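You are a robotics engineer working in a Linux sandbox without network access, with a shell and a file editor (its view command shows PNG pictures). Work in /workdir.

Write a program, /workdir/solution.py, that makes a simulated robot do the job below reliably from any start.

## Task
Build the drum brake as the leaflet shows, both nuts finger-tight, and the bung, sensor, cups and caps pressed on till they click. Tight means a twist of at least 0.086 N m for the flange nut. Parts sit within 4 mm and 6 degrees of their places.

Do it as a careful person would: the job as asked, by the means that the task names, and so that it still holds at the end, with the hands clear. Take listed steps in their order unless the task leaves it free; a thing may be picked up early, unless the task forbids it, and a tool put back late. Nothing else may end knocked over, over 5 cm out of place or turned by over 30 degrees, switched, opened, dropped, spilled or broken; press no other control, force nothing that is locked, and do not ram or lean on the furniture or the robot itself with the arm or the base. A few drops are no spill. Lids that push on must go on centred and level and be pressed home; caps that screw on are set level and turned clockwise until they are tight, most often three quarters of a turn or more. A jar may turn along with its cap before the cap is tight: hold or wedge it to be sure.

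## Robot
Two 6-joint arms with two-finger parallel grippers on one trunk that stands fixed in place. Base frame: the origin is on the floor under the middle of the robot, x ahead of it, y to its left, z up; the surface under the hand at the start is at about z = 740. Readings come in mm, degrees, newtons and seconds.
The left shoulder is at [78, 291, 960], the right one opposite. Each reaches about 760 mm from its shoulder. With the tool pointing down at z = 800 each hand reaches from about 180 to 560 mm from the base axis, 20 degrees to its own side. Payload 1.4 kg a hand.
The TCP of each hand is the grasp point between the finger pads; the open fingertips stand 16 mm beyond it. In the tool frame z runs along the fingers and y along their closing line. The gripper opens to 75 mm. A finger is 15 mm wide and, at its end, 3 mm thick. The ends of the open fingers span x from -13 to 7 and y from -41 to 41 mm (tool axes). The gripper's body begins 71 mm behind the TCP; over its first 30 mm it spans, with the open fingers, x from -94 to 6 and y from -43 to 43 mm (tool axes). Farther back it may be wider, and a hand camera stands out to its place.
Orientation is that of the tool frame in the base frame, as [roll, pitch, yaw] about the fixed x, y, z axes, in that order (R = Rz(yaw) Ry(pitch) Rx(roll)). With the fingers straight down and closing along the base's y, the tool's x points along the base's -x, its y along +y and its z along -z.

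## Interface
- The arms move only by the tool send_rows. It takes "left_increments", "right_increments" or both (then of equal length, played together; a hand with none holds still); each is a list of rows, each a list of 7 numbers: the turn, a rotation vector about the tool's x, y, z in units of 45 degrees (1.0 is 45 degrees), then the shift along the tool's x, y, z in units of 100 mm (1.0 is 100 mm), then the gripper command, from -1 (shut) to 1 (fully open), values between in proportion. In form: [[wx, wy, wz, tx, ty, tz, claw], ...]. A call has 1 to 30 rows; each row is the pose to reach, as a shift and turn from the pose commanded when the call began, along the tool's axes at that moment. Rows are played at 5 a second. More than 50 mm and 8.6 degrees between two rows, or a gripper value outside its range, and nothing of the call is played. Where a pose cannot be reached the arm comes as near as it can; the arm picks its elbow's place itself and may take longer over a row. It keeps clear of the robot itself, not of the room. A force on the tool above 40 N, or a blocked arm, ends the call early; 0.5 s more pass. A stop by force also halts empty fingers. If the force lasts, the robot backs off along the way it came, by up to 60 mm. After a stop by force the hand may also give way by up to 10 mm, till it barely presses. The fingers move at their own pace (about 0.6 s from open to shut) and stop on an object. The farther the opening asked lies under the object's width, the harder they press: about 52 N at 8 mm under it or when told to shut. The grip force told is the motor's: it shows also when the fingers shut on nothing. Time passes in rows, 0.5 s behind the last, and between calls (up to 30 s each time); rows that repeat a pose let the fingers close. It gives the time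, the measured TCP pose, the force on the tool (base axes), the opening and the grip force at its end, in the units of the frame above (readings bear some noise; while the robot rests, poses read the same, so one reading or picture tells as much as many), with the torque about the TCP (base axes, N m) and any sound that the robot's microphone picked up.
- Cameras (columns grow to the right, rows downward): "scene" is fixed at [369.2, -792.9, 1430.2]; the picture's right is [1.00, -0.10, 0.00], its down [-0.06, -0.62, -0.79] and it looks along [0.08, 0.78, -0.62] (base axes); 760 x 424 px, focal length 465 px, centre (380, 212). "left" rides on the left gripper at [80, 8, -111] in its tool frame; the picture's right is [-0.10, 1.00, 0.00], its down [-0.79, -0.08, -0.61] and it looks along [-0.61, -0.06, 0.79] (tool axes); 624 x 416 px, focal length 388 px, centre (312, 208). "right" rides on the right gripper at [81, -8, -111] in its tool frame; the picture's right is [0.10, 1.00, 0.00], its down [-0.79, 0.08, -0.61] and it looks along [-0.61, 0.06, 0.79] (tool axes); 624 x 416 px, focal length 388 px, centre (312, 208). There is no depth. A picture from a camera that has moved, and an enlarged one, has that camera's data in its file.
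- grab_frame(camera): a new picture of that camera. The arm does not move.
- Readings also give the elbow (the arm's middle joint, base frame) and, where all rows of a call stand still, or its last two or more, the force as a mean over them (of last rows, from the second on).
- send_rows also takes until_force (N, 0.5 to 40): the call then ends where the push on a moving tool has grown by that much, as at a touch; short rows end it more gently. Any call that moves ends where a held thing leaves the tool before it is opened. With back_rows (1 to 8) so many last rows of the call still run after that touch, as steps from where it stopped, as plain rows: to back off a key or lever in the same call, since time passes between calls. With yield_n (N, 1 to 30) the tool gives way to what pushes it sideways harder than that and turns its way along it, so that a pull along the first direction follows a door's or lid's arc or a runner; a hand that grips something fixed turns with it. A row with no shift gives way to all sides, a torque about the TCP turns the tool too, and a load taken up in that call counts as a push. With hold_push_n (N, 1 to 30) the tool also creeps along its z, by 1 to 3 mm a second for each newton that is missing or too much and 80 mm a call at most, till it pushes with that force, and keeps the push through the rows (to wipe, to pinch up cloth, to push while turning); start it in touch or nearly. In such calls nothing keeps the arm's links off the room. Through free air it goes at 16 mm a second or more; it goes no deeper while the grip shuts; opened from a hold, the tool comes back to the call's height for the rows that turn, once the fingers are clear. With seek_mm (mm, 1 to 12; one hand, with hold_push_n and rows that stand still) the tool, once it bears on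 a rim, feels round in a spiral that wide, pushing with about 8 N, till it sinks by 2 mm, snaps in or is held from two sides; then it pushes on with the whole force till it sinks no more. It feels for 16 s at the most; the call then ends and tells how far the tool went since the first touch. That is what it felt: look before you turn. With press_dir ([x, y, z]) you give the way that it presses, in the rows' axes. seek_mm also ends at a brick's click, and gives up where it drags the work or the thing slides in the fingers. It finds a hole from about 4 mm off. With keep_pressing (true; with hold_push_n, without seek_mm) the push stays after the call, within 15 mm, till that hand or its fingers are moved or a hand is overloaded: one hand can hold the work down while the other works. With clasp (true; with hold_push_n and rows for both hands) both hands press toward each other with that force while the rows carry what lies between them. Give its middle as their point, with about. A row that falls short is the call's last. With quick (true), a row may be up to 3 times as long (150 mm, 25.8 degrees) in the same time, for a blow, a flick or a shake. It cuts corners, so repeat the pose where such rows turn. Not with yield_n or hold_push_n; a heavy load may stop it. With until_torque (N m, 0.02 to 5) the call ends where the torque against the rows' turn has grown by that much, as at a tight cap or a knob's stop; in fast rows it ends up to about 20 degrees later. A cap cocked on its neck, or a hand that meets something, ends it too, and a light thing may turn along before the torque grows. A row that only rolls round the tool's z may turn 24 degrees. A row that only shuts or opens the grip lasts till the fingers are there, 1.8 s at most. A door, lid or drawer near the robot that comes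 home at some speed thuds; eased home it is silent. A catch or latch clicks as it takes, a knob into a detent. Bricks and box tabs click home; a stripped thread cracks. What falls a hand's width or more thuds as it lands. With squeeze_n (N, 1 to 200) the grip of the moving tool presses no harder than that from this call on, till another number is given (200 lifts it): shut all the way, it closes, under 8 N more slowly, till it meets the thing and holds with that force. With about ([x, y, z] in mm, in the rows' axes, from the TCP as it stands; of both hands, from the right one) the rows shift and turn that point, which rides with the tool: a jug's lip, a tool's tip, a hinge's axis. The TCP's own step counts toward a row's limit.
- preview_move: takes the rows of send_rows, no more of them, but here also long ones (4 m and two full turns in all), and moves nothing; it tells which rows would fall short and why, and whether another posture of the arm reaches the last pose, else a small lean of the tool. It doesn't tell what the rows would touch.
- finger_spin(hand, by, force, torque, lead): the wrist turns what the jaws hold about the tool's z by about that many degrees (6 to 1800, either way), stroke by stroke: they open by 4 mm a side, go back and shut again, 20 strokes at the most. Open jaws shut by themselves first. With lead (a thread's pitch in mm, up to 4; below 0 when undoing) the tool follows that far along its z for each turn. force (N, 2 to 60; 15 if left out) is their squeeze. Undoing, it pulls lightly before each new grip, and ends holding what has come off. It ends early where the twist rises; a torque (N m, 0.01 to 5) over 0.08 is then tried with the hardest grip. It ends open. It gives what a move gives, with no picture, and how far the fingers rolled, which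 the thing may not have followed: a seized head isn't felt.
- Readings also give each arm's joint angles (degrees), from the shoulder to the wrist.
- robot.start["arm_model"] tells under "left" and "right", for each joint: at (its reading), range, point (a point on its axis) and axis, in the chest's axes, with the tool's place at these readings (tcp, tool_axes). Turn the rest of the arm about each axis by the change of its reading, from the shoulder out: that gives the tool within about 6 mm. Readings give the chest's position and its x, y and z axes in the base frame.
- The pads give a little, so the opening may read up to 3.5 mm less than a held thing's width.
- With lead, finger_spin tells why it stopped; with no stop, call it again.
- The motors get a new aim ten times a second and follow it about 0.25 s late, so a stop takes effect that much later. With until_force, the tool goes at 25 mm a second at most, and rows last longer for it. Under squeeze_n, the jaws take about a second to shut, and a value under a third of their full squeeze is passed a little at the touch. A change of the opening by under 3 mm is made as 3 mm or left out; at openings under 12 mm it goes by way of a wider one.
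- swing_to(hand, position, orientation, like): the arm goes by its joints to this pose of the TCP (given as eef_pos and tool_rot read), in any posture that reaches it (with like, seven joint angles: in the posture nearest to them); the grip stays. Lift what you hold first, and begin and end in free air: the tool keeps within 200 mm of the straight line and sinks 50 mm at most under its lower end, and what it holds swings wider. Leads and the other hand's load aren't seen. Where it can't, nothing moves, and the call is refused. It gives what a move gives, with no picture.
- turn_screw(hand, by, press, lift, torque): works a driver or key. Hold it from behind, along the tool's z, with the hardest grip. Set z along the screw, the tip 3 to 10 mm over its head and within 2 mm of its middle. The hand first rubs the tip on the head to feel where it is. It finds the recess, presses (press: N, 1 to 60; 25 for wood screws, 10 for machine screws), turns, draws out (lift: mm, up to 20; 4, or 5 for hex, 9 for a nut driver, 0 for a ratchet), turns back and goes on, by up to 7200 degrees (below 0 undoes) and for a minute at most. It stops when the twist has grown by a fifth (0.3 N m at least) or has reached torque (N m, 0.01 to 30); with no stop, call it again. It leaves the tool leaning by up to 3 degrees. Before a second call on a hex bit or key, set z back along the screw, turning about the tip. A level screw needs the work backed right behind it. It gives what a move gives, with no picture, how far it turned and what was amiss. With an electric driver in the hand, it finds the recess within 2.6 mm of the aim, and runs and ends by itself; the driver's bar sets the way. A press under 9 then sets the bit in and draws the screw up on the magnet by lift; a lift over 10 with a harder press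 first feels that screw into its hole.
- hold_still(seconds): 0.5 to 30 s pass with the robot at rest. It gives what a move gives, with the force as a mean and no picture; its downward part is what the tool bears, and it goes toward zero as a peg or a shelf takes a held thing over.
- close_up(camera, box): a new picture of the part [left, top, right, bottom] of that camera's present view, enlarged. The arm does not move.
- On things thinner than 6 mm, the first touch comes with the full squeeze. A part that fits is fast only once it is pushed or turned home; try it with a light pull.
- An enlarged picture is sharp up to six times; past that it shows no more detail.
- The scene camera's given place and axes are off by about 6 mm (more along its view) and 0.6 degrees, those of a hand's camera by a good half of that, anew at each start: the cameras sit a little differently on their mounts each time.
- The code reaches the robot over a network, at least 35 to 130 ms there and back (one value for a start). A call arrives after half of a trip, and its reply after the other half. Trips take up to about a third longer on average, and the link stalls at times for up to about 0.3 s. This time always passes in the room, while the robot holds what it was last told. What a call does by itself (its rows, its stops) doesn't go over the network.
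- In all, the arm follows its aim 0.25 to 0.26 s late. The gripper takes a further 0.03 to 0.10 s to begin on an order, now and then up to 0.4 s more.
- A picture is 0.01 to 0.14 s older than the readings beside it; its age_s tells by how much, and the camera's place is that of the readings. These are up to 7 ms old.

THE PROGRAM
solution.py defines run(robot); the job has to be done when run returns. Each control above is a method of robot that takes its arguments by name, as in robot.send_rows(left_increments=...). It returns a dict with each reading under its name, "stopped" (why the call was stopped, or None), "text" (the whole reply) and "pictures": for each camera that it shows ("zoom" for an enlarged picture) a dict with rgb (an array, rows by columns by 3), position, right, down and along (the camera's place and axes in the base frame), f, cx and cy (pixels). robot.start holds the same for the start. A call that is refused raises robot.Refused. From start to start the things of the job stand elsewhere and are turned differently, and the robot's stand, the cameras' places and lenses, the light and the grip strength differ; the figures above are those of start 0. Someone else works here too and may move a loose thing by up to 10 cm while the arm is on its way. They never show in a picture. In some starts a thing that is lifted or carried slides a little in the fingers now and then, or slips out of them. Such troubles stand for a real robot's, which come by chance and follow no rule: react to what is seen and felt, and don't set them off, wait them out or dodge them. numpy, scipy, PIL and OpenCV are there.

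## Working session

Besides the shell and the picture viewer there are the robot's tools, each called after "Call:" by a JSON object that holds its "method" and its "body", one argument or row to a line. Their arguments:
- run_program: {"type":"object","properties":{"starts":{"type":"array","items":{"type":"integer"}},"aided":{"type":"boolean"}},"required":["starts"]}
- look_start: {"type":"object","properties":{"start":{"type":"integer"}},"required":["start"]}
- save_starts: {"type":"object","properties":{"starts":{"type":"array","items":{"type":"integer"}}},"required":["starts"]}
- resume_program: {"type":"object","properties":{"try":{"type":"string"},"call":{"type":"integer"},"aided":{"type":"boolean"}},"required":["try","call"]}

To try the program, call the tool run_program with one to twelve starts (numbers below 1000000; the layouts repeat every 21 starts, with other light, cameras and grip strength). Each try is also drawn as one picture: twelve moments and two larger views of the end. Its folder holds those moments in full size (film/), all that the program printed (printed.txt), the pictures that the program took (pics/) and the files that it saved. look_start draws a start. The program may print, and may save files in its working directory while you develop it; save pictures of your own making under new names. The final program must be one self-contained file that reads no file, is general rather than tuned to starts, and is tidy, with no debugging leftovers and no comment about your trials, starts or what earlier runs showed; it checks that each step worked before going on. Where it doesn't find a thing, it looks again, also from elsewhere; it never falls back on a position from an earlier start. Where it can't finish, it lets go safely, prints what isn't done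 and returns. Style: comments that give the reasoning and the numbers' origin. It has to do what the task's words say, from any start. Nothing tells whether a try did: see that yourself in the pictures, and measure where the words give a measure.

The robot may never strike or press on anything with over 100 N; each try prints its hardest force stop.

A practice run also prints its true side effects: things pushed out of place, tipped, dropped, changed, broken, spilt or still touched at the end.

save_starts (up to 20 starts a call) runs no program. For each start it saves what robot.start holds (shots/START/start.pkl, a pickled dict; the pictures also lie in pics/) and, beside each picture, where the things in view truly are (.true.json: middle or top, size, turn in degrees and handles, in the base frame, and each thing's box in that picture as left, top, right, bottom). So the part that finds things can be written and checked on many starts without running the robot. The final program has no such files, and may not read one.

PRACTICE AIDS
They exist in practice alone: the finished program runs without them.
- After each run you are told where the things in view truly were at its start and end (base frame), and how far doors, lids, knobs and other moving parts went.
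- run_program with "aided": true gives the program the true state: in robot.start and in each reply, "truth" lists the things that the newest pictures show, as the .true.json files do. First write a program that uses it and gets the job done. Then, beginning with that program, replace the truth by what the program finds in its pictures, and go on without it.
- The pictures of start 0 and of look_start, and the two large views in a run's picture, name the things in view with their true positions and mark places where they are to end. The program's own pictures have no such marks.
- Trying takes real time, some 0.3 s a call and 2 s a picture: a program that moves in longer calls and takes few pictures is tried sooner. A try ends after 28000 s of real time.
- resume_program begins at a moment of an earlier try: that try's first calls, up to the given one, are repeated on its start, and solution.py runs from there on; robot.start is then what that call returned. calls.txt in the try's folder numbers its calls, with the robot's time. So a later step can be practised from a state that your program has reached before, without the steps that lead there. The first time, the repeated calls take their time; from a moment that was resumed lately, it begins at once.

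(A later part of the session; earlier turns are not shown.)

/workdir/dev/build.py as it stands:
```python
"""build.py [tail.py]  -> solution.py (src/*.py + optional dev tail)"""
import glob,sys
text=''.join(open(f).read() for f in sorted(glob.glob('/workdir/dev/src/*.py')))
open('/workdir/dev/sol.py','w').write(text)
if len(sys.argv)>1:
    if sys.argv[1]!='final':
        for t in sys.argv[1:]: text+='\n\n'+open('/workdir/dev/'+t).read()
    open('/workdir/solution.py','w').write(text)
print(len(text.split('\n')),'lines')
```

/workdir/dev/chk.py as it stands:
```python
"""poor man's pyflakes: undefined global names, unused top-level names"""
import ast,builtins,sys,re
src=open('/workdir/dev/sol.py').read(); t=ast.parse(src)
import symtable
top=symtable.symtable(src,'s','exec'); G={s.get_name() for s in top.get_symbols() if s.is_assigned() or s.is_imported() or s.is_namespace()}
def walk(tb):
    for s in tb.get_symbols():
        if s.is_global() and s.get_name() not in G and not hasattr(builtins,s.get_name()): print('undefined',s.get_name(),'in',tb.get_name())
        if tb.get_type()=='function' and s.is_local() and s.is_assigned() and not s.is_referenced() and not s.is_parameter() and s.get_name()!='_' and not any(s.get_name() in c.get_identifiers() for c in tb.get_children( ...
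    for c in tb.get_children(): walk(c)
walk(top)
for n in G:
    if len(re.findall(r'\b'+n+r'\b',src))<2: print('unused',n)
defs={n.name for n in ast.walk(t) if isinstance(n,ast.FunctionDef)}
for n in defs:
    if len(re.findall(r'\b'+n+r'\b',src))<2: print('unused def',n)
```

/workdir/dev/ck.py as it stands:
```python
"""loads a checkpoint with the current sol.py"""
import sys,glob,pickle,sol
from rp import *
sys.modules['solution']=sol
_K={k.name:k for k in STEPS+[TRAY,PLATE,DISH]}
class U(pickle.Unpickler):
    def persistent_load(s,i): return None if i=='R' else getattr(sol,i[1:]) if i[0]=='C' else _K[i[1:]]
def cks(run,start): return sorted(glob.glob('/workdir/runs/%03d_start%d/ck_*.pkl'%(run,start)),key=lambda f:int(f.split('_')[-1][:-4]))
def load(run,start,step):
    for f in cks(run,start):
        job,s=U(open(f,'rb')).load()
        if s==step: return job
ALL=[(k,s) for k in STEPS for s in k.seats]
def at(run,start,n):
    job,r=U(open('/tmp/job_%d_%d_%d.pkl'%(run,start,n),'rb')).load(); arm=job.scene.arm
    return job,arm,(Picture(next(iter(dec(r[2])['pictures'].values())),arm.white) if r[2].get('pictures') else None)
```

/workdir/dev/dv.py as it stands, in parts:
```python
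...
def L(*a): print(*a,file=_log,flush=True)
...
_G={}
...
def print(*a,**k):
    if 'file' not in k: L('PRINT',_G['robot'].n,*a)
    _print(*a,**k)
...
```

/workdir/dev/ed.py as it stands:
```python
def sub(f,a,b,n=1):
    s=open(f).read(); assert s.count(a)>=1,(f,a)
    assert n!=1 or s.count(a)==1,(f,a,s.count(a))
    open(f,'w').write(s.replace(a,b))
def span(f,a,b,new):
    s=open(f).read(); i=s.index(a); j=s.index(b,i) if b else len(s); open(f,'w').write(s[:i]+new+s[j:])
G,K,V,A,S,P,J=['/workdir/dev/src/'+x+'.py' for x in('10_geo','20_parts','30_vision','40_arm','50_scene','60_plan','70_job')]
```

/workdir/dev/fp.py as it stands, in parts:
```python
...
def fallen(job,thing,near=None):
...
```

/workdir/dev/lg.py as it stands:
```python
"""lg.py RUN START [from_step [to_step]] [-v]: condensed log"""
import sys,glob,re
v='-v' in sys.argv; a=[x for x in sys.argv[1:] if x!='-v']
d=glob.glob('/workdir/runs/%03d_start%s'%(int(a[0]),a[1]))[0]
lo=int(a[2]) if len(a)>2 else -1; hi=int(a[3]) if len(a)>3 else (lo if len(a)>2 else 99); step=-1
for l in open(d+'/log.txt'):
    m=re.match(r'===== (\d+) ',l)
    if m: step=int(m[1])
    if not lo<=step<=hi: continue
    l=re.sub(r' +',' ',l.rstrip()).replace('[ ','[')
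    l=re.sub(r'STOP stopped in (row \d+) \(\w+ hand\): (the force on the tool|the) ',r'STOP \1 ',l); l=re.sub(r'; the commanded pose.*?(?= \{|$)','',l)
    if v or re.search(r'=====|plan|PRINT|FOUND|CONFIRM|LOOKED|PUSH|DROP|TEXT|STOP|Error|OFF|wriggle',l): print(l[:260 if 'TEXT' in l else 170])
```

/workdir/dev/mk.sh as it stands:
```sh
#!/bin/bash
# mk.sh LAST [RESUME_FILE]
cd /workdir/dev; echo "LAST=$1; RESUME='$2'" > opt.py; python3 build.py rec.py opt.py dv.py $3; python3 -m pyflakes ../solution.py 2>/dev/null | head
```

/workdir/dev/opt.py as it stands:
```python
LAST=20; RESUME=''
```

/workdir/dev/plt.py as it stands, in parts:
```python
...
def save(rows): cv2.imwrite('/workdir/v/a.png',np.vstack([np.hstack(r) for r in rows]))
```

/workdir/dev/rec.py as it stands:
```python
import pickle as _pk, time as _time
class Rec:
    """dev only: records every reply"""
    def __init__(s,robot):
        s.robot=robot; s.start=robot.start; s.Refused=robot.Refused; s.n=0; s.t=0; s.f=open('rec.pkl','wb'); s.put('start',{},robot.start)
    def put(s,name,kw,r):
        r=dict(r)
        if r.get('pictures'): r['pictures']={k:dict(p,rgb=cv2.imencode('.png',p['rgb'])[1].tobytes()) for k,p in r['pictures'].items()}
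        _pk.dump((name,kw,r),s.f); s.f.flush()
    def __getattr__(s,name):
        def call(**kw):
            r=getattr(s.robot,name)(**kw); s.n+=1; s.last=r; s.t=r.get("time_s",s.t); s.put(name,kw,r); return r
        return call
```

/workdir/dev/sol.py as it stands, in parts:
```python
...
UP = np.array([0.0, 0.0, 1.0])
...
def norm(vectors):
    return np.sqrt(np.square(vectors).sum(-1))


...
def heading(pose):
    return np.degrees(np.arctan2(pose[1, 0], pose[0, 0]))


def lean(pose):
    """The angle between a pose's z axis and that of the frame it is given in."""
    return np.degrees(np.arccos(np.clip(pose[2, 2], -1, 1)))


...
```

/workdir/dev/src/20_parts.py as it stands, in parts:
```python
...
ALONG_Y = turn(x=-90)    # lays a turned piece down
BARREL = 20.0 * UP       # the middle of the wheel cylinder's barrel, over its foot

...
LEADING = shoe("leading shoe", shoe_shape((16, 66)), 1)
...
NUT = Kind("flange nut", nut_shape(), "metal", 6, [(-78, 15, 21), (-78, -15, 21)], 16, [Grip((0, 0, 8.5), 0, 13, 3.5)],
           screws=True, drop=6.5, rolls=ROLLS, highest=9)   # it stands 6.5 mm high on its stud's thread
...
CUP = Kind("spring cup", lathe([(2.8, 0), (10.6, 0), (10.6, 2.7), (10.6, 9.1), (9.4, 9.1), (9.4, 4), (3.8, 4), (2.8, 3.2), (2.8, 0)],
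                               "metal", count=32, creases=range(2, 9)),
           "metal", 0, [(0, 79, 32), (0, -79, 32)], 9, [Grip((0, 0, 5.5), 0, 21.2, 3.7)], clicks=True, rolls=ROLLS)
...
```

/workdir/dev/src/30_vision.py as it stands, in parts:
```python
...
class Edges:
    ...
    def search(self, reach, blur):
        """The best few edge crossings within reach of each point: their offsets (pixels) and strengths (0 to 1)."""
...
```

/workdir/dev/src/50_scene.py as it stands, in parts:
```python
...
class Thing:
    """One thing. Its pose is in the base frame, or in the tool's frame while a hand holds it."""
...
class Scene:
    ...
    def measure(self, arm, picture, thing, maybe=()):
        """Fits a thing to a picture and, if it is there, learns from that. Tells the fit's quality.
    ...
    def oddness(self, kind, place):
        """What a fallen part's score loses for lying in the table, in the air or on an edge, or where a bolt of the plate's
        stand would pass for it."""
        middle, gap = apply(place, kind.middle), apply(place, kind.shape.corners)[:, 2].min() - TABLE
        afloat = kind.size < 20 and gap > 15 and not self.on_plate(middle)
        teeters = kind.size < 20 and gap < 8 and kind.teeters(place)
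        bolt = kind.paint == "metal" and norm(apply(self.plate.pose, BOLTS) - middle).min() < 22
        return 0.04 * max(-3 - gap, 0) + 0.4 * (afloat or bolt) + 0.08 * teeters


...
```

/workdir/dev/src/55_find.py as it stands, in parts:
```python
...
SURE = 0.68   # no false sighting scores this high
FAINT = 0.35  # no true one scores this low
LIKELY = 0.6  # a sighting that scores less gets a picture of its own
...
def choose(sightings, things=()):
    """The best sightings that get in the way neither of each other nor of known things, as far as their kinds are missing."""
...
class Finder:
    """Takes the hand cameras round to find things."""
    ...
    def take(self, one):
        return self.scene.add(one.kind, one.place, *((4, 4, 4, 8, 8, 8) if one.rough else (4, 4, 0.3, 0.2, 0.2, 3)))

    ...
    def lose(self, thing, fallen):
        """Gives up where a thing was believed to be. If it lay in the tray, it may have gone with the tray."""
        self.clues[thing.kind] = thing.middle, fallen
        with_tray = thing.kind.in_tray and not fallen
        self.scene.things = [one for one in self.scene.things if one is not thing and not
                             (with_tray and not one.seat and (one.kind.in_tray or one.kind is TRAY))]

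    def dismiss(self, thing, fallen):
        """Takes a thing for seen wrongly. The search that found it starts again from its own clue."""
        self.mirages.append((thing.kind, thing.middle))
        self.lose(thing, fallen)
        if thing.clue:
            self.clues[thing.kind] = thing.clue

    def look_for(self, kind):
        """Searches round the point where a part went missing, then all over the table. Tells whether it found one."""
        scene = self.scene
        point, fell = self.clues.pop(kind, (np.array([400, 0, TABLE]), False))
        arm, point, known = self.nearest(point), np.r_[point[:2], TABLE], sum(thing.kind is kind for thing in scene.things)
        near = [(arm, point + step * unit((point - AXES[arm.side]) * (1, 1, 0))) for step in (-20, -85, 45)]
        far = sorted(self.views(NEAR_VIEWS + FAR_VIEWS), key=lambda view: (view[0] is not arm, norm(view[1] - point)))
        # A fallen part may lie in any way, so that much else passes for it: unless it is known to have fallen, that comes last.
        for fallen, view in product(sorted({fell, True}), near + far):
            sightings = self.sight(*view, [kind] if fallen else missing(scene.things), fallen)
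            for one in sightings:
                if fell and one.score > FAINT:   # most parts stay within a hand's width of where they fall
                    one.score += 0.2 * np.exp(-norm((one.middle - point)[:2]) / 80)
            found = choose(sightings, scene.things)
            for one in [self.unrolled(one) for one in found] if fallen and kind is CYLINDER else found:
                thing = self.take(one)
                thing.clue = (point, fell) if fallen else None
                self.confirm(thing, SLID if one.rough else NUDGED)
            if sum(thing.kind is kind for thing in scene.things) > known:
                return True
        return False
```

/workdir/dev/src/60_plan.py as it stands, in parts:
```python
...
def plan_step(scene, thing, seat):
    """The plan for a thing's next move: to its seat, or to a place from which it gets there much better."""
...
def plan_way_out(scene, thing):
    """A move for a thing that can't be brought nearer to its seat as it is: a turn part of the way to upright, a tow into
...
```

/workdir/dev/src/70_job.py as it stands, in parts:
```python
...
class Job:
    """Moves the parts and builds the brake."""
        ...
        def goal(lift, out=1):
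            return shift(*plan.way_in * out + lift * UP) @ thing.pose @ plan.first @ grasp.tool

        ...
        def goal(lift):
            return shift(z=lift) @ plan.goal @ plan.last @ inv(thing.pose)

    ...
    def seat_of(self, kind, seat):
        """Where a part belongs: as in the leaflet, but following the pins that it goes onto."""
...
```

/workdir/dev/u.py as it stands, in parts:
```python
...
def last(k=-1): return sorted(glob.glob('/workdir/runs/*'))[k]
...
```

```bash
cd /workdir/dev; python3 - <<'E'
from ed import *
sub(K,'''BARREL = 20.0 * UP ''','''BOLTS = np.array([(x, y, -19.0) for x in (-31, 31) for y in (-115, 115)])   # their heads, on the plate's stand
BARREL = 20.0 * UP ''')
E
python3 build.py; cat > h9.py <<'E'
from ck import *
import time,sol,sys
np.set_printoptions(suppress=True,precision=0,linewidth=200)
sol.Thing.clue=None
if sys.argv[1]=='m':
 for s,ns,kind,true in ((40,(477,478,485,486),NUT,(365,2,748)),(44,(820,821),CUP,(360,-4,748))):
  for n in ns:
    job,arm,pic=at(49,s,n); sc=job.scene
    f=sorted(sc.search(arm,pic,[kind],True),key=lambda x:-x.score)
    print(s,n,[('TRUE' if norm(x.middle-true)<14 else '',*map(int,x.middle),int(lean(x.place)),round(float(x.score),2)) for x in f[:3] if x.score>.35])
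else:
 for s,ns in ((45,(164,168)),(39,(245,247,249))):
  for n in ns:
    job,arm,pic=at(49,s,n); sc=job.scene; sc.measure(arm,pic,sc.plate); t=time.time()
    f=sorted(sc.search(arm,pic,[LEADING],True),key=lambda x:-x.score)
    print(s,n,'%.0fs'%(time.time()-t),[(*map(int,x.middle),int(heading(x.place)),int(lean(x.place)),round(float(x.score),2)) for x in f[:4]],flush=True)
    if s==39 and n==245:
        one=choose(f,sc.things)[0]; th=job.finder.take(one); t=time.time()
        p=plan_step(sc,th,job.seat_of(LEADING,LEADING.seats[0])); print('step',p and p.cost,'%.0fs'%(time.time()-t))
        p,x=plan_way_out(sc,th); print('out',x.kind.name,p and (p.cost,p.arm.side,p.goal[:3,3],lean(p.goal),p.grasp.grip.width),'%.0fs'%(time.time()-t))
E
python3 h9.py m & python3 h9.py s; wait
```

```text
2288 lines
45 164 17s [(341, 142, 756, -87, 0, 0.59), (341, 135, 756, -93, 0, 0.59), (492, 188, 756, 22, 0, 0.28), (494, 188, 762, 17, 3, 0.22)]
45 168 29s [(340, 142, 756, -87, 0, 0.55), (341, 125, 755, -102, 1, 0.48), (533, 193, 756, -13, 0, 0.45), (530, 187, 770, -20, 2, 0.44)]
39 245 37s [(541, 202, 777, 31, 90, 0.59), (521, 190, 778, 32, 88, 0.27), (488, -99, 777, 147, 18, 0.24), (544, -131, 759, 0, 8, 0.16)]
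40 477 [('TRUE', 365, 3, 747, 100, 0.49), ('TRUE', 363, 0, 745, 0, 0.47), ('TRUE', 364, 0, 745, 0, 0.42)]
40 478 [('', 578, 105, 794, 125, 0.53), ('', 607, 114, 778, 61, 0.46)]
40 485 [('', 428, 22, 778, 63, 0.59), ('', 427, 24, 778, 74, 0.49), ('TRUE', 363, 0, 745, 0, 0.46)]
40 486 [('', 505, 141, 776, 87, 0.5)]
44 820 [('', 573, -72, 750, 86, 0.61), ('', 418, 46, 750, 98, 0.5), ('', 411, 51, 751, 69, 0.47)]
44 821 [('TRUE', 357, -5, 749, 92, 0.51), ('', 278, 115, 749, 11, 0.5), ('', 409, 52, 751, 64, 0.47)]
step None 4s
out leading shoe (np.float64(2.8712191618994836), 'left', array([354.,  -3., 761.]), np.float64(45.0), 3) 6s
39 247 29s [(540, 202, 778, 31, 89, 0.54), (582, 225, 776, 25, 89, 0.33), (459, -118, 773, -5, 3, 0.15), (490, -152, 762, -43, 13, 0.15)]
39 249 33s [(592, 231, 777, 26, 90, 0.33), (605, 237, 779, -150, 82, 0.32), (562, -76, 776, -154, 22, 0.23), (586, -121, 763, -12, 17, 0.22)]
```

```bash
cd /workdir/dev; python3 - <<'E'
from ed import *
sub(S,'0.4 * (afloat or bolt)','0.6 * (afloat or bolt)')
E
cat > rt.py <<'E'
Thing.clue=None
_T0=_os.times().elapsed
_build=Job.build
def _b(s):
    s.finder.clues[LEADING]=(np.array([560.,200,740]),True); _G['job']=s; _build(s)
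Job.build=_b
_sight=Finder.sight
def _s(*a,**k):
    if _time.process_time()>300: raise _Done
    return _sight(*a,**k)
Finder.sight=_s
_pw=plan_way_out
def plan_way_out(scene,thing):
    p,t=_pw(scene,thing); L('WAY OUT',t.kind.name,p and ('%s cost %.1f to'%(p.arm.side,p.cost),p.goal[:3,3],'lean %.0f sink %.1f'%(lean(p.goal),p.grasp.grip.sink))); return p,t
E
cp /tmp/job_49_39_245.pkl /workdir/dev/job_245.pkl; ./mk.sh 5 /workdir/dev/job_245.pkl rt.py; sed -n 243,247p ../runs/049_start39/calls.txt
```

```text
2416 lines
243 540.1 s send_rows
244 543.1 s send_rows
245 543.2 s grab_frame
246 574.4 s send_rows
247 574.5 s grab_frame
```

Call:
{"method": "resume_program", "body": {
  "try": "049_start39",
  "call": 245
}}

```text
start 39: the program ran to its end; ended at 700 s after 52 calls; force stops 0; side effects: none; picture: runs/051_start39/film.png
truly, at the start (base frame, mm): wheel cylinder middle [390.0, 238.0, 757.0], turned -119.0 degrees; anchor block middle [434.0, 340.0, 749.0], turned -76.0 degrees; anchor cover plate middle [547.0, 375.0, 754.0], turned -80.0 degrees; leading brake shoe middle [558.0, 189.0, 756.0], turned -92.0 degrees; green hold-down spring middle [485.0, -238.0, 747.0], turned -79.0 degrees; trailing brake shoe middle [526.0, -142.0, 756.0], turned -76.0 degrees; green hold-down spring middle [508.0, -313.0, 747.0], turned -77.0 degrees; handbrake lever middle [693.0, 401.0, 760.0], turned 10.0 degrees; adjuster pawl middle [660.0, 397.0, 760.0], turned 10.0 degrees; adjuster strut middle [598.0, 384.0, 757.0], turned -80.0 degrees; red return spring middle [615.0, -321.0, 746.0], turned -89.0 degrees; blue return spring middle [556.0, -276.0, 746.0], turned -79.0 degrees; spring cup middle [429.0, -240.0, 744.0], turned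 -125.0 degrees; teal pivot cap middle [326.0, -30.0, 745.0], turned -100.0 degrees; flange nut middle [322.0, 25.0, 746.0], turned -113.0 degrees; spring cup middle [455.0, -307.0, 744.0], turned -107.0 degrees
truly, at the end (base frame, mm): wheel cylinder middle [607.0, 40.0, 785.0], turned -90.0 degrees; anchor block middle [457.0, 40.0, 777.0], turned -89.0 degrees; anchor cover plate middle [547.0, 375.0, 754.0], turned -80.0 degrees; leading brake shoe middle [533.0, 102.0, 784.0], turned -90.0 degrees; green hold-down spring middle [485.0, -238.0, 747.0], turned -79.0 degrees; trailing brake shoe middle [525.0, -143.0, 756.0], turned -75.0 degrees; green hold-down spring middle [508.0, -313.0, 747.0], turned -77.0 degrees; handbrake lever middle [693.0, 401.0, 760.0], turned 10.0 degrees; adjuster pawl middle [660.0, 397.0, 760.0], turned 10.0 degrees; adjuster strut middle [598.0, 384.0, 757.0], turned -80.0 degrees; red return spring middle [615.0, -321.0, 746.0], turned -89.0 degrees; blue return spring middle [556.0, -276.0, 746.0], turned -79.0 degrees; spring cup middle [429.0, -240.0, 744.0], turned -125.0 degrees; teal pivot cap middle [326.0, -30.0, 745.0], turned -100.0 degrees; flange nut middle [322.0, 25.0, 746.0], turned -113.0 degrees; spring cup middle [455.0, -307.0, 744.0], turned -107.0 degrees
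```

```bash
cd /workdir/dev; python3 lg.py 51 39 | grep -v "OFF\|wriggle" | cut -c1-130 | head -20; tail -1 ../runs/051_start39/log.txt; ls -la --time-style=full-iso ../runs/051_start39 | awk '{print $7,$9}' | sort | sed -n '2,4p;$p'
```

```text
===== 4 leading shoe
FOUND leading shoe [541.0 201.6 778.2] 31 90 score 0.56 rough
CONFIRM leading shoe True [540.5 202.1 778.4] 32 90
LOOKED for leading shoe True calls 6 cpu 35
plan leading shoe [551.8 189.7 771.2] 32 90 NONE None
263 glide l by [0.8 0.4 -14.9] miss [4.2 -2.6 12.0] 2.1 f[0.1 -0.9 -2.8] w2.9 STOP row 4 changed by as much as was asked {'until_f
FOUND leading shoe [350.3 -1.2 756.5] -98 0 score 0.88
CONFIRM leading shoe True [352.0 -2.0 757.1] -98 0
LOOKED for leading shoe True calls 6 cpu 29
plan leading shoe [359.0 -5.7 740.6] -98 0 left cost 1.1 lean 12 w6 in 0 out 0 (array([8.5, -8.5, -44.8]), array([10.5, 5.7, 28.4]
===== True [array([0.9, -0.8, 0.6, 0.1, -0.0, 0.1])]
#### end call 297 t 699.9 cpu 74 rss 205
00:00:00.000000000 calls.txt
00:00:00.000000000 film.png
05:20:59.250796275 ..
05:33:09.630822969 .
```

```bash
cd /workdir/dev; python3 - <<'E'
from ed import *
F='/workdir/dev/src/55_find.py'
sub(F,'''        self.lose(thing, fallen)
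        if thing.clue:''','''        self.lose(thing, fallen or thing.clue is not None)
        if thing.clue:''')
sub(F,'''FAINT = 0.35  # no true one scores this low''','''FAINT = 0.35  # one that scores less isn't worth a closer look''')
sub(F,'''        # A fallen part may lie in any way, so that much else passes for it: unless it is known to have fallen, that comes last.
''','''        # Much else passes for a part that may lie in any way, so that is tried last unless it is known to have fallen.
''')
E
python3 build.py final; python3 chk.py | grep -v "unused local\|unused def __"; awk 'length($0)>133 {print FNR": "length($0)}' /workdir/solution.py; sed -n '/    def lose(self/,/^# ----/p' src/55_find.py; diff <(cat solution_050.py) ../solution.py | grep -c '^[<>]'; pgrep -af "rs.py|h9.py"; python3 - <<'E'
import sys; sys.path.insert(0,'/workdir/dev')
import importlib.util as u
def load(p,n):
    s=u.spec_from_file_location(n,p); m=u.module_from_spec(s); sys.modules[n]=m; s.loader.exec_module(m); return m
a,b=load('/workdir/dev/solution_050.py','a'),load('/workdir/solution.py','b')
import numpy as np
for x,y in zip(a.STEPS+[a.PLATE],b.STEPS+[b.PLATE]):
    same=np.allclose(x.shape.triangles,y.shape.triangles) and str(x.grips)==str(y.grips) and x.seats==y.seats and str(x.spots)==str(y.spots) and x.travel==y.travel
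    if not same: print('differs',x.name)
print('nominal models compared')
E
```

```text
2288 lines
    def lose(self, thing, fallen):
        """Gives up where a thing was believed to be. If it lay in the tray, it may have gone with the tray."""
        self.clues[thing.kind] = thing.middle, fallen
        with_tray = thing.kind.in_tray and not fallen
        self.scene.things = [one for one in self.scene.things if one is not thing and not
                             (with_tray and not one.seat and (one.kind.in_tray or one.kind is TRAY))]

    def dismiss(self, thing, fallen):
        """Takes a thing for seen wrongly. The search that found it starts again from its own clue."""
        self.mirages.append((thing.kind, thing.middle))
        self.lose(thing, fallen or thing.clue is not None)
        if thing.clue:
            self.clues[thing.kind] = thing.clue

    def look_for(self, kind):
        """Searches round the point where a part went missing, then all over the table. Tells whether it found one."""
        scene = self.scene
        point, fell = self.clues.pop(kind, (np.array([400, 0, TABLE]), False))
        arm, point, known = self.nearest(point), np.r_[point[:2], TABLE], sum(thing.kind is kind for thing in scene.things)
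        near = [(arm, point + step * unit((point - AXES[arm.side]) * (1, 1, 0))) for step in (-20, -85, 45)]
        far = sorted(self.views(NEAR_VIEWS + FAR_VIEWS), key=lambda view: (view[0] is not arm, norm(view[1] - point)))
        # Much else passes for a part that may lie in any way, so that is tried last unless it is known to have fallen.
        for fallen, view in product(sorted({fell, True}), near + far):
            sightings = self.sight(*view, [kind] if fallen else missing(scene.things), fallen)
            for one in sightings:
                if fell and one.score > FAINT:   # most parts stay within a hand's width of where they fall
                    one.score += 0.2 * np.exp(-norm((one.middle - point)[:2]) / 80)
            found = choose(sightings, scene.things)
            for one in [self.unrolled(one) for one in found] if fallen and kind is CYLINDER else found:
                thing = self.take(one)
                thing.clue = (point, fell) if fallen else None
                self.confirm(thing, SLID if one.rough else NUDGED)
            if sum(thing.kind is kind for thing in scene.things) > known:
                return True
        return False
115
nominal models compared
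```

Call:
{"method": "run_program", "body": {
  "starts": [70,71,72,73]
}}

```text
start 70: the program ran to its end; ended at 2324 s after 648 calls; force stops 0; side effects: none; picture: runs/052_start70/film.png
truly, at the start (base frame, mm): wheel cylinder middle [358.0, 190.0, 757.0], turned -108.0 degrees; anchor block middle [337.0, 319.0, 749.0], turned -79.0 degrees; anchor cover plate middle [476.0, 376.0, 754.0], turned -55.0 degrees; leading brake shoe middle [502.0, 221.0, 756.0], turned -99.0 degrees; green hold-down spring middle [546.0, -258.0, 747.0], turned -119.0 degrees; trailing brake shoe middle [497.0, -117.0, 756.0], turned -102.0 degrees; green hold-down spring middle [531.0, -357.0, 747.0], turned -77.0 degrees; handbrake lever middle [598.0, 461.0, 760.0], turned 35.0 degrees; adjuster pawl middle [569.0, 443.0, 760.0], turned 35.0 degrees; adjuster strut middle [518.0, 405.0, 757.0], turned -55.0 degrees; red return spring middle [631.0, -159.0, 746.0], turned -88.0 degrees; blue return spring middle [654.0, -321.0, 746.0], turned -116.0 degrees; spring cup middle [541.0, -213.0, 744.0], turned -75.0 degrees; teal pivot cap middle [417.0, -23.0, 745.0], turned -124.0 degrees; flange nut middle [408.0, 75.0, 746.0], turned -87.0 degrees; spring cup middle [333.0, -303.0, 744.0], turned -58.0 degrees
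truly, at the end (base frame, mm): wheel cylinder middle [340.0, 26.0, 757.0], turned -45.0 degrees; anchor block middle [357.0, 316.0, 750.0], turned -47.0 degrees; anchor cover plate middle [476.0, 376.0, 754.0], turned -55.0 degrees; leading brake shoe middle [502.0, 221.0, 756.0], turned -99.0 degrees; trailing brake shoe middle [497.0, -117.0, 756.0], turned -102.0 degrees; green hold-down spring middle [531.0, -357.0, 747.0], turned -77.0 degrees; handbrake lever middle [598.0, 461.0, 760.0], turned 35.0 degrees; adjuster pawl middle [569.0, 443.0, 760.0], turned 35.0 degrees; adjuster strut middle [518.0, 405.0, 757.0], turned -55.0 degrees; red return spring middle [360.0, -115.0, 746.0], turned -45.0 degrees; blue return spring middle [654.0, -321.0, 746.0], turned -116.0 degrees; spring cup middle [541.0, -213.0, 744.0], turned -75.0 degrees; spring cup middle [333.0, -303.0, 744.0], turned -58.0 degrees; teal pivot cap middle [431.0, -265.0, 745.0], turned -56.0 degrees; ribbed parts rest middle [543.0, 422.0, 746.0], turned -55.0 degrees
anchor block: it has slipped out of the fingers
anchor block: something is in the fingers' way
anchor block: something is in the fingers' way
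anchor block: there is no way to take it
anchor block: it isn't where it was seen
anchor block: it isn't where it was seen
anchor block: it isn't where it was seen
anchor block: there is no way to take it
anchor block: there is no way to take it
anchor block: there is no way to take it
Stopped: the anchor block couldn't be fitted.
Not fitted: anchor block, wheel cylinder, leading shoe, trailing shoe, cover plate, flange nut, flange nut, hold-down spring, hold-down spring, spring cup, spring cup, pawl, handbrake lever, strut, red spring, blue spring, pivot cap, pivot cap.

start 71: the program ran to its end; ended at 1659 s after 960 calls; force stops 0; side effects: none; picture: runs/052_start71/film.png
truly, at the start (base frame, mm): wheel cylinder middle [399.0, 202.0, 757.0], turned -119.0 degrees; anchor block middle [323.0, 289.0, 749.0], turned -83.0 degrees; anchor cover plate middle [449.0, 381.0, 754.0], turned -70.0 degrees; leading brake shoe middle [539.0, 240.0, 756.0], turned -99.0 degrees; green hold-down spring middle [621.0, -256.0, 747.0], turned -124.0 degrees; trailing brake shoe middle [580.0, -145.0, 756.0], turned -75.0 degrees; green hold-down spring middle [443.0, -195.0, 747.0], turned -73.0 degrees; handbrake lever middle [589.0, 431.0, 760.0], turned 20.0 degrees; adjuster pawl middle [557.0, 422.0, 760.0], turned 20.0 degrees; adjuster strut middle [498.0, 398.0, 757.0], turned -70.0 degrees; red return spring middle [728.0, -234.0, 746.0], turned -92.0 degrees; blue return spring middle [560.0, -343.0, 746.0], turned -111.0 degrees; spring cup middle [445.0, -264.0, 744.0], turned -77.0 degrees; teal pivot cap middle [446.0, -158.0, 745.0], turned -93.0 degrees; flange nut middle [340.0, 117.0, 746.0], turned -84.0 degrees; spring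 cup middle [430.0, -314.0, 744.0], turned -109.0 degrees
truly, at the end (base frame, mm): wheel cylinder middle [607.0, 40.0, 785.0], turned -90.0 degrees; anchor block middle [457.0, 40.0, 777.0], turned -90.0 degrees; anchor cover plate middle [457.0, 40.0, 788.0], turned -90.0 degrees; leading brake shoe middle [533.0, 103.0, 784.0], turned -90.0 degrees; green hold-down spring middle [533.0, -38.0, 793.0], turned -48.0 degrees; trailing brake shoe middle [533.0, -22.0, 784.0], turned -90.0 degrees; green hold-down spring middle [536.0, 118.0, 793.0], turned -72.0 degrees; handbrake lever middle [539.0, -12.0, 793.0], turned -91.0 degrees; adjuster pawl middle [567.0, 88.0, 793.0], turned -90.0 degrees; adjuster strut middle [564.0, 42.0, 793.0], turned -90.0 degrees; red return spring middle [584.0, 39.0, 795.0], turned 90.0 degrees; blue return spring middle [479.0, 40.0, 792.0], turned -90.0 degrees; spring cup middle [535.0, -39.0, 805.0], turned -167.0 degrees; teal pivot cap middle [583.0, -20.0, 797.0], turned -77.0 degrees; flange nut middle [457.0, 55.0, 795.0], turned -111.0 degrees; spring cup middle [535.0, 119.0, 805.0], turned -98.0 degrees
The brake is built.

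start 72: the program ran to its end; ended at 2208 s after 1099 calls; force stops 0; side effects: none; picture: runs/052_start72/film.png
truly, at the start (base frame, mm): wheel cylinder middle [370.0, 208.0, 757.0], turned -100.0 degrees; anchor block middle [386.0, 353.0, 749.0], turned -104.0 degrees; anchor cover plate middle [539.0, 354.0, 754.0], turned -55.0 degrees; leading brake shoe middle [567.0, 195.0, 756.0], turned -80.0 degrees; green hold-down spring middle [440.0, -261.0, 747.0], turned -53.0 degrees; trailing brake shoe middle [557.0, -162.0, 756.0], turned -85.0 degrees; green hold-down spring middle [431.0, -198.0, 747.0], turned -86.0 degrees; handbrake lever middle [662.0, 439.0, 760.0], turned 35.0 degrees; adjuster pawl middle [633.0, 421.0, 760.0], turned 35.0 degrees; adjuster strut middle [582.0, 383.0, 757.0], turned -55.0 degrees; red return spring middle [615.0, -340.0, 746.0], turned -94.0 degrees; blue return spring middle [566.0, -282.0, 746.0], turned -96.0 degrees; spring cup middle [396.0, -247.0, 744.0], turned -115.0 degrees; teal pivot cap middle [430.0, -89.0, 745.0], turned -128.0 degrees; flange nut middle [422.0, 184.0, 746.0], turned -64.0 degrees; spring cup middle [444.0, -331.0, 744.0], turned -93.0 degrees
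truly, at the end (base frame, mm): wheel cylinder middle [607.0, 40.0, 785.0], turned 90.0 degrees; anchor cover plate middle [457.0, 40.0, 788.0], turned -90.0 degrees; leading brake shoe middle [532.0, 102.0, 784.0], turned -90.0 degrees; trailing brake shoe middle [533.0, -23.0, 784.0], turned -90.0 degrees; green hold-down spring middle [534.0, 115.0, 793.0], turned -113.0 degrees; handbrake lever middle [540.0, -12.0, 793.0], turned -90.0 degrees; adjuster pawl middle [566.0, 87.0, 793.0], turned -90.0 degrees; adjuster strut middle [564.0, 40.0, 793.0], turned -89.0 degrees; red return spring middle [583.0, 41.0, 795.0], turned 90.0 degrees; blue return spring middle [478.0, 40.0, 792.0], turned -90.0 degrees; spring cup middle [535.0, -39.0, 805.0], turned 139.0 degrees; teal pivot cap middle [582.0, 100.0, 797.0], turned -68.0 degrees; flange nut middle [457.0, 25.0, 795.0], turned -113.0 degrees; spring cup middle [535.0, 119.0, 805.0], turned -76.0 degrees; teal pivot cap middle [584.0, -20.0, 797.0], turned -87.0 degrees; flange nut middle [457.0, 55.0, 795.0], turned -110.0 degrees
flange nut: there is no way to take it
hold-down spring: it isn't where it was seen
The brake is built.

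start 73: the program ran to its end; ended at 1717 s after 1002 calls; force stops 0; side effects: none; picture: runs/052_start73/film.png
truly, at the start (base frame, mm): wheel cylinder middle [360.0, 226.0, 757.0], turned -63.0 degrees; anchor block middle [398.0, 355.0, 749.0], turned -57.0 degrees; anchor cover plate middle [541.0, 362.0, 754.0], turned -71.0 degrees; leading brake shoe middle [522.0, 211.0, 756.0], turned -100.0 degrees; green hold-down spring middle [420.0, -172.0, 747.0], turned -102.0 degrees; trailing brake shoe middle [537.0, -121.0, 756.0], turned -95.0 degrees; green hold-down spring middle [387.0, -255.0, 747.0], turned -96.0 degrees; handbrake lever middle [682.0, 411.0, 760.0], turned 19.0 degrees; adjuster pawl middle [649.0, 402.0, 760.0], turned 19.0 degrees; adjuster strut middle [590.0, 379.0, 757.0], turned -71.0 degrees; red return spring middle [644.0, -292.0, 746.0], turned -100.0 degrees; blue return spring middle [571.0, -281.0, 746.0], turned -77.0 degrees; spring cup middle [468.0, -202.0, 744.0], turned -127.0 degrees; teal pivot cap middle [326.0, -85.0, 745.0], turned -86.0 degrees; flange nut middle [381.0, 111.0, 746.0], turned -56.0 degrees; spring cup middle [491.0, -369.0, 744.0], turned -118.0 degrees
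truly, at the end (base frame, mm): wheel cylinder middle [607.0, 40.0, 785.0], turned 89.0 degrees; anchor block middle [457.0, 40.0, 777.0], turned -90.0 degrees; anchor cover plate middle [457.0, 40.0, 788.0], turned -90.0 degrees; leading brake shoe middle [533.0, 103.0, 784.0], turned -90.0 degrees; green hold-down spring middle [534.0, 118.0, 793.0], turned -103.0 degrees; trailing brake shoe middle [533.0, -23.0, 784.0], turned -91.0 degrees; handbrake lever middle [540.0, -12.0, 793.0], turned -91.0 degrees; adjuster pawl middle [566.0, 87.0, 793.0], turned -90.0 degrees; adjuster strut middle [564.0, 41.0, 793.0], turned -89.0 degrees; red return spring middle [584.0, 40.0, 795.0], turned 90.0 degrees; blue return spring middle [478.0, 41.0, 792.0], turned -89.0 degrees; spring cup middle [535.0, 119.0, 805.0], turned -121.0 degrees; teal pivot cap middle [583.0, 100.0, 797.0], turned 2.0 degrees; flange nut middle [457.0, 55.0, 795.0], turned -111.0 degrees; spring cup middle [535.0, -39.0, 805.0], turned -149.0 degrees; teal pivot cap middle [584.0, -21.0, 797.0], turned -57.0 degrees
The brake is built.
```

```bash
cd /workdir/runs; cp /workdir/solution.py /workdir/dev/solution_052.py; cp -r /workdir/dev/src /workdir/dev/src_bak52; ls -ld --time-style=full-iso 052_* | awk '{print $7,$9}'; python3 - <<'E'
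import json,glob,numpy as np
from PIL import Image,ImageDraw
def pics(s): return sorted(glob.glob(f'/workdir/runs/052_start{s}/pics/*.png'),key=lambda f:int(f.split('/')[-1].split('_')[0]))
def aim(f,z):
    c=json.load(open(f[:-4]+'.json')); p=np.array(c['position']); a=np.array(c['along'])+np.array(c['right'])*(312-c['cx'])/c['f']+np.array(c['down'])*(208-c['cy'])/c['f']
    return p+(z-p[2])/a[2]*a,c['f']
fs=[f for f in pics(70) if 'zoom' in f and int(f.split('/')[-1].split('_')[0])>130 and np.linalg.norm(aim(f,750)[0][:2]-(357,316))<60]
print([f.split('/')[-1][:-9] for f in fs])
fs=fs[:12]
gs=[f for f in pics(72) if np.linalg.norm(aim(f,793)[0][:2]-(535,119))<22 and aim(f,793)[1]>700]
print([f.split('/')[-1][:-9] for f in gs])
fs+=gs[-8:]
W,H=312,208;cols=4
o=Image.new('RGB',(W*cols,H*((len(fs)+3)//4)))
for i,f in enumerate(fs):
    im=Image.open(f).convert('RGB').resize((W,H)); ImageDraw.Draw(im).text((4,4),f[-27:],fill=(255,0,0)); o.paste(im,(W*(i%cols),H*(i//cols)))
o.save('/tmp/a.png')
E
```

```text
06:22:48.454931843 052_start70
06:11:19.394906658 052_start71
06:20:30.906926816 052_start72
06:11:52.618907873 052_start73
['160', '162', '171', '173', '198', '201', '249', '358', '360', '362', '369', '371', '373']
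['099', '830', '832', '835', '836', '839', '894', '896', '901', '904']
```

View /tmp/a.png

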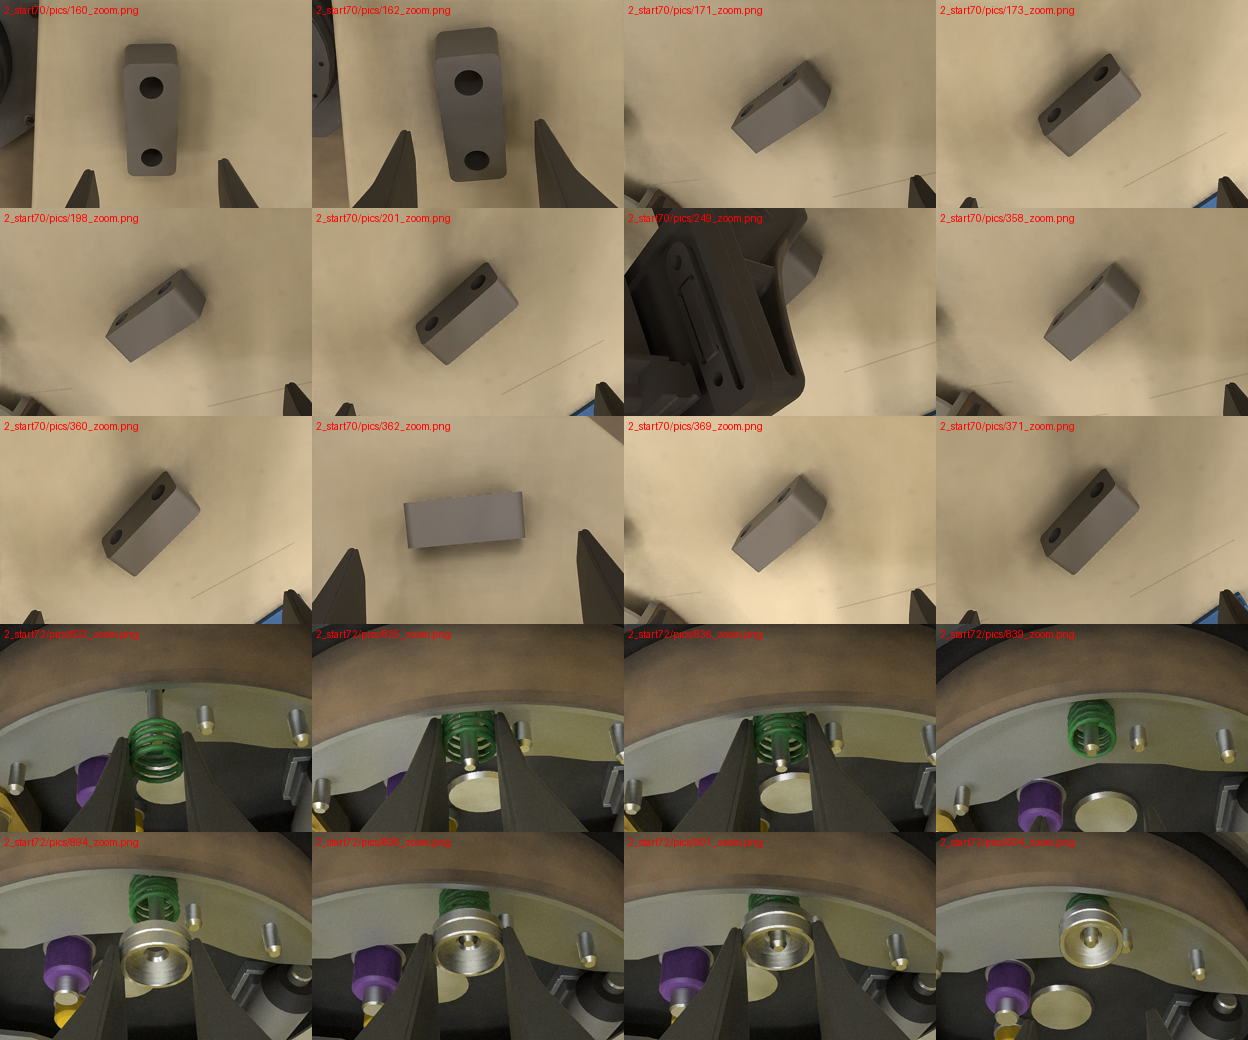

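```bash
cd /workdir/runs; python3 - <<'E'
import json,glob,numpy as np
from PIL import Image,ImageDraw
def pics(s): return sorted(glob.glob(f'/workdir/runs/052_start{s}/pics/*.png'),key=lambda f:int(f.split('/')[-1].split('_')[0]))
def aim(f,z):
    c=json.load(open(f[:-4]+'.json')); p=np.array(c['position']); a=np.array(c['along'])+np.array(c['right'])*(312-c['cx'])/c['f']+np.array(c['down'])*(208-c['cy'])/c['f']
    return p,p+(z-p[2])/a[2]*a,c['f']
fs=[f for f in pics(70) if 166<int(f.split('/')[-1].split('_')[0])<366]
for f in fs:
    p,a,F=aim(f,750); print(f.split('/')[-1][:-4],*p.astype(int),'>',*a[:2].astype(int),end=' | ')
want=[f for f in fs if 174<int(f.split('/')[-1].split('_')[0])<262 and int(f.split('/')[-1].split('_')[0]) not in (198,201)][:24]
W,H=312,208;cols=4
o=Image.new('RGB',(W*cols,H*((len(want)+3)//4)))
for i,f in enumerate(want):
    im=Image.open(f).convert('RGB').resize((W,H)); ImageDraw.Draw(im).text((4,4),f[-14:],fill=(255,0,0)); o.paste(im,(W*(i%cols),H*(i//cols)))
o.save('/tmp/a.png')
E
echo; sed -n '140,150p' 052_start70/calls.txt | tr '\n' ';'
```

```text
168_left 283 338 1019 > 404 307 | 171_zoom 224 391 946 > 350 324 | 173_zoom 228 275 959 > 356 322 | 179_zoom 220 220 817 > 387 369 | 181_zoom 229 228 802 > 387 371 | 196_left 300 338 1020 > 420 307 | 198_zoom 224 391 945 > 349 326 | 201_zoom 227 275 958 > 355 322 | 206_zoom 219 223 827 > 419 410 | 209_zoom 226 232 801 > 386 370 | 222_left 295 349 1030 > 397 332 | 231_left 344 315 991 > 514 250 | 234_zoom 458 314 937 > 582 214 | 236_zoom 436 199 949 > 592 214 | 238_left 296 298 1016 > 411 247 | 240_left 379 300 1016 > 517 249 | 243_zoom 261 350 944 > 371 255 | 247_left 290 429 1022 > 411 442 | 249_zoom 237 397 943 > 366 320 | 260_left 265 500 998 > 360 519 | 262_left 459 305 985 > 716 242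 | 265_zoom 428 279 976 > 542 148 | 267_zoom 386 166 986 > 538 164 | 269_left 332 124 1011 > 447 -8 | 272_left 431 433 972 > 726 467 | 274_left 486 309 942 > 858 237 | 276_zoom 506 275 898 > 674 154 | 278_zoom 474 162 908 > 685 155 | 280_left 486 430 938 > 864 467 | 282_left 463 136 922 > 830 -104 | 287_zoom 417 -131 962 > 567 -144 | 289_zoom 453 -249 963 > 572 -141 | 291_right 299 -84 1006 > 449 72 | 295_zoom 437 242 974 > 537 107 | 297_zoom 391 135 988 > 546 120 | 300_right 284 -114 1021 > 397 -4 | 303_right 452 -83 927 > 867 164 | 306_zoom 464 335 949 > 579 240 | 308_zoom 447 218 961 > 584 239 | 312_right 286 -238 1023 > 403 -192 | 314_right 349 -244 1014 > 523 -196 | 316_right 411 -246 1005 > 615 -199 | 319_zoom 405 -19 941 > 646 49 | 321_zoom 469 -124 940 > 644 78 | 323_right 431 -254 970 > 728 -197 | 325_zoom 415 -43 953 > 677 16 | 327_zoom 471 -152 952 > 666 53 | 329_right 485 -256 942 > 882 -189 | 332_zoom 455 -51 890 > 676 -9 | 334_zoom 504 -161 887 > 675 -5 | 336_zoom 488 -171 855 > 651 -154 | 338_zoom 500 -169 827 > 628 -156 | 343_zoom 498 -170 848 > 702 -148 | 345_right 265 -208 829 > 421 -42 | 350_zoom 265 -209 853 > 376 -83 | 354_left 300 339 1020 > 418 308 | 356_left 234 335 1019 > 349 305 | 358_zoom 230 391 946 > 355 323 | 360_zoom 232 275 961 > 358 321 | 362_zoom 343 332 949 > 350 318 | 364_left 300 340 1019 > 414 310 | 
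140 295.9 s send_rows;141 296.0 s close_up;142 302.7 s send_rows;143 309.4 s send_rows;144 310.8 s send_rows;145 313.8 s send_rows;146 313.9 s close_up;147 314.9 s send_rows;148 315.0 s close_up;149 315.9 s send_rows;150 316.7 s send_rows;
```

View /tmp/a.png

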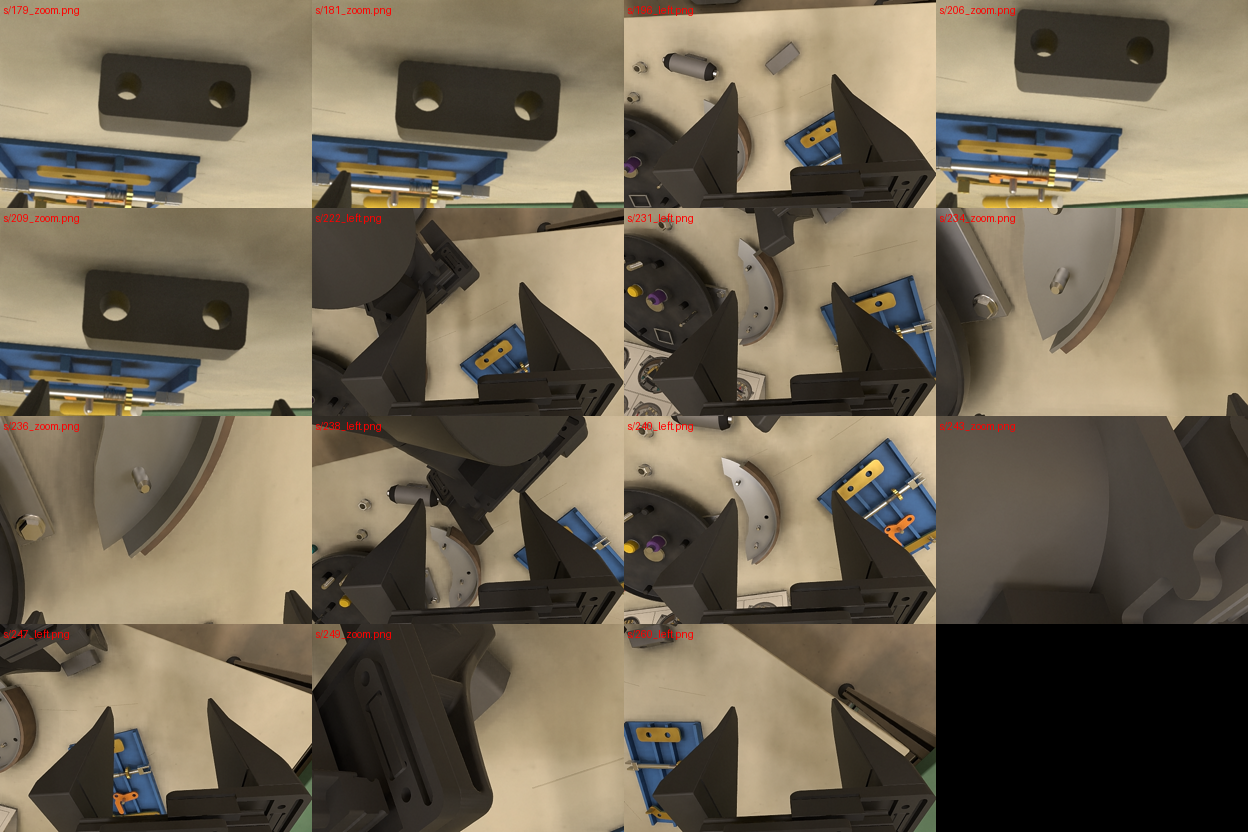

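```bash
cd /workdir; cmp solution.py dev/solution_052.py && echo same; wc -l solution.py; python3 -m py_compile solution.py && echo compiles; grep -nE "open\(|pickle|truth|imwrite|\.save\(|np\.load|start [0-9]+|trial|earlier run" solution.py | head -20
```

```text
same
2287 solution.py
compiles
```

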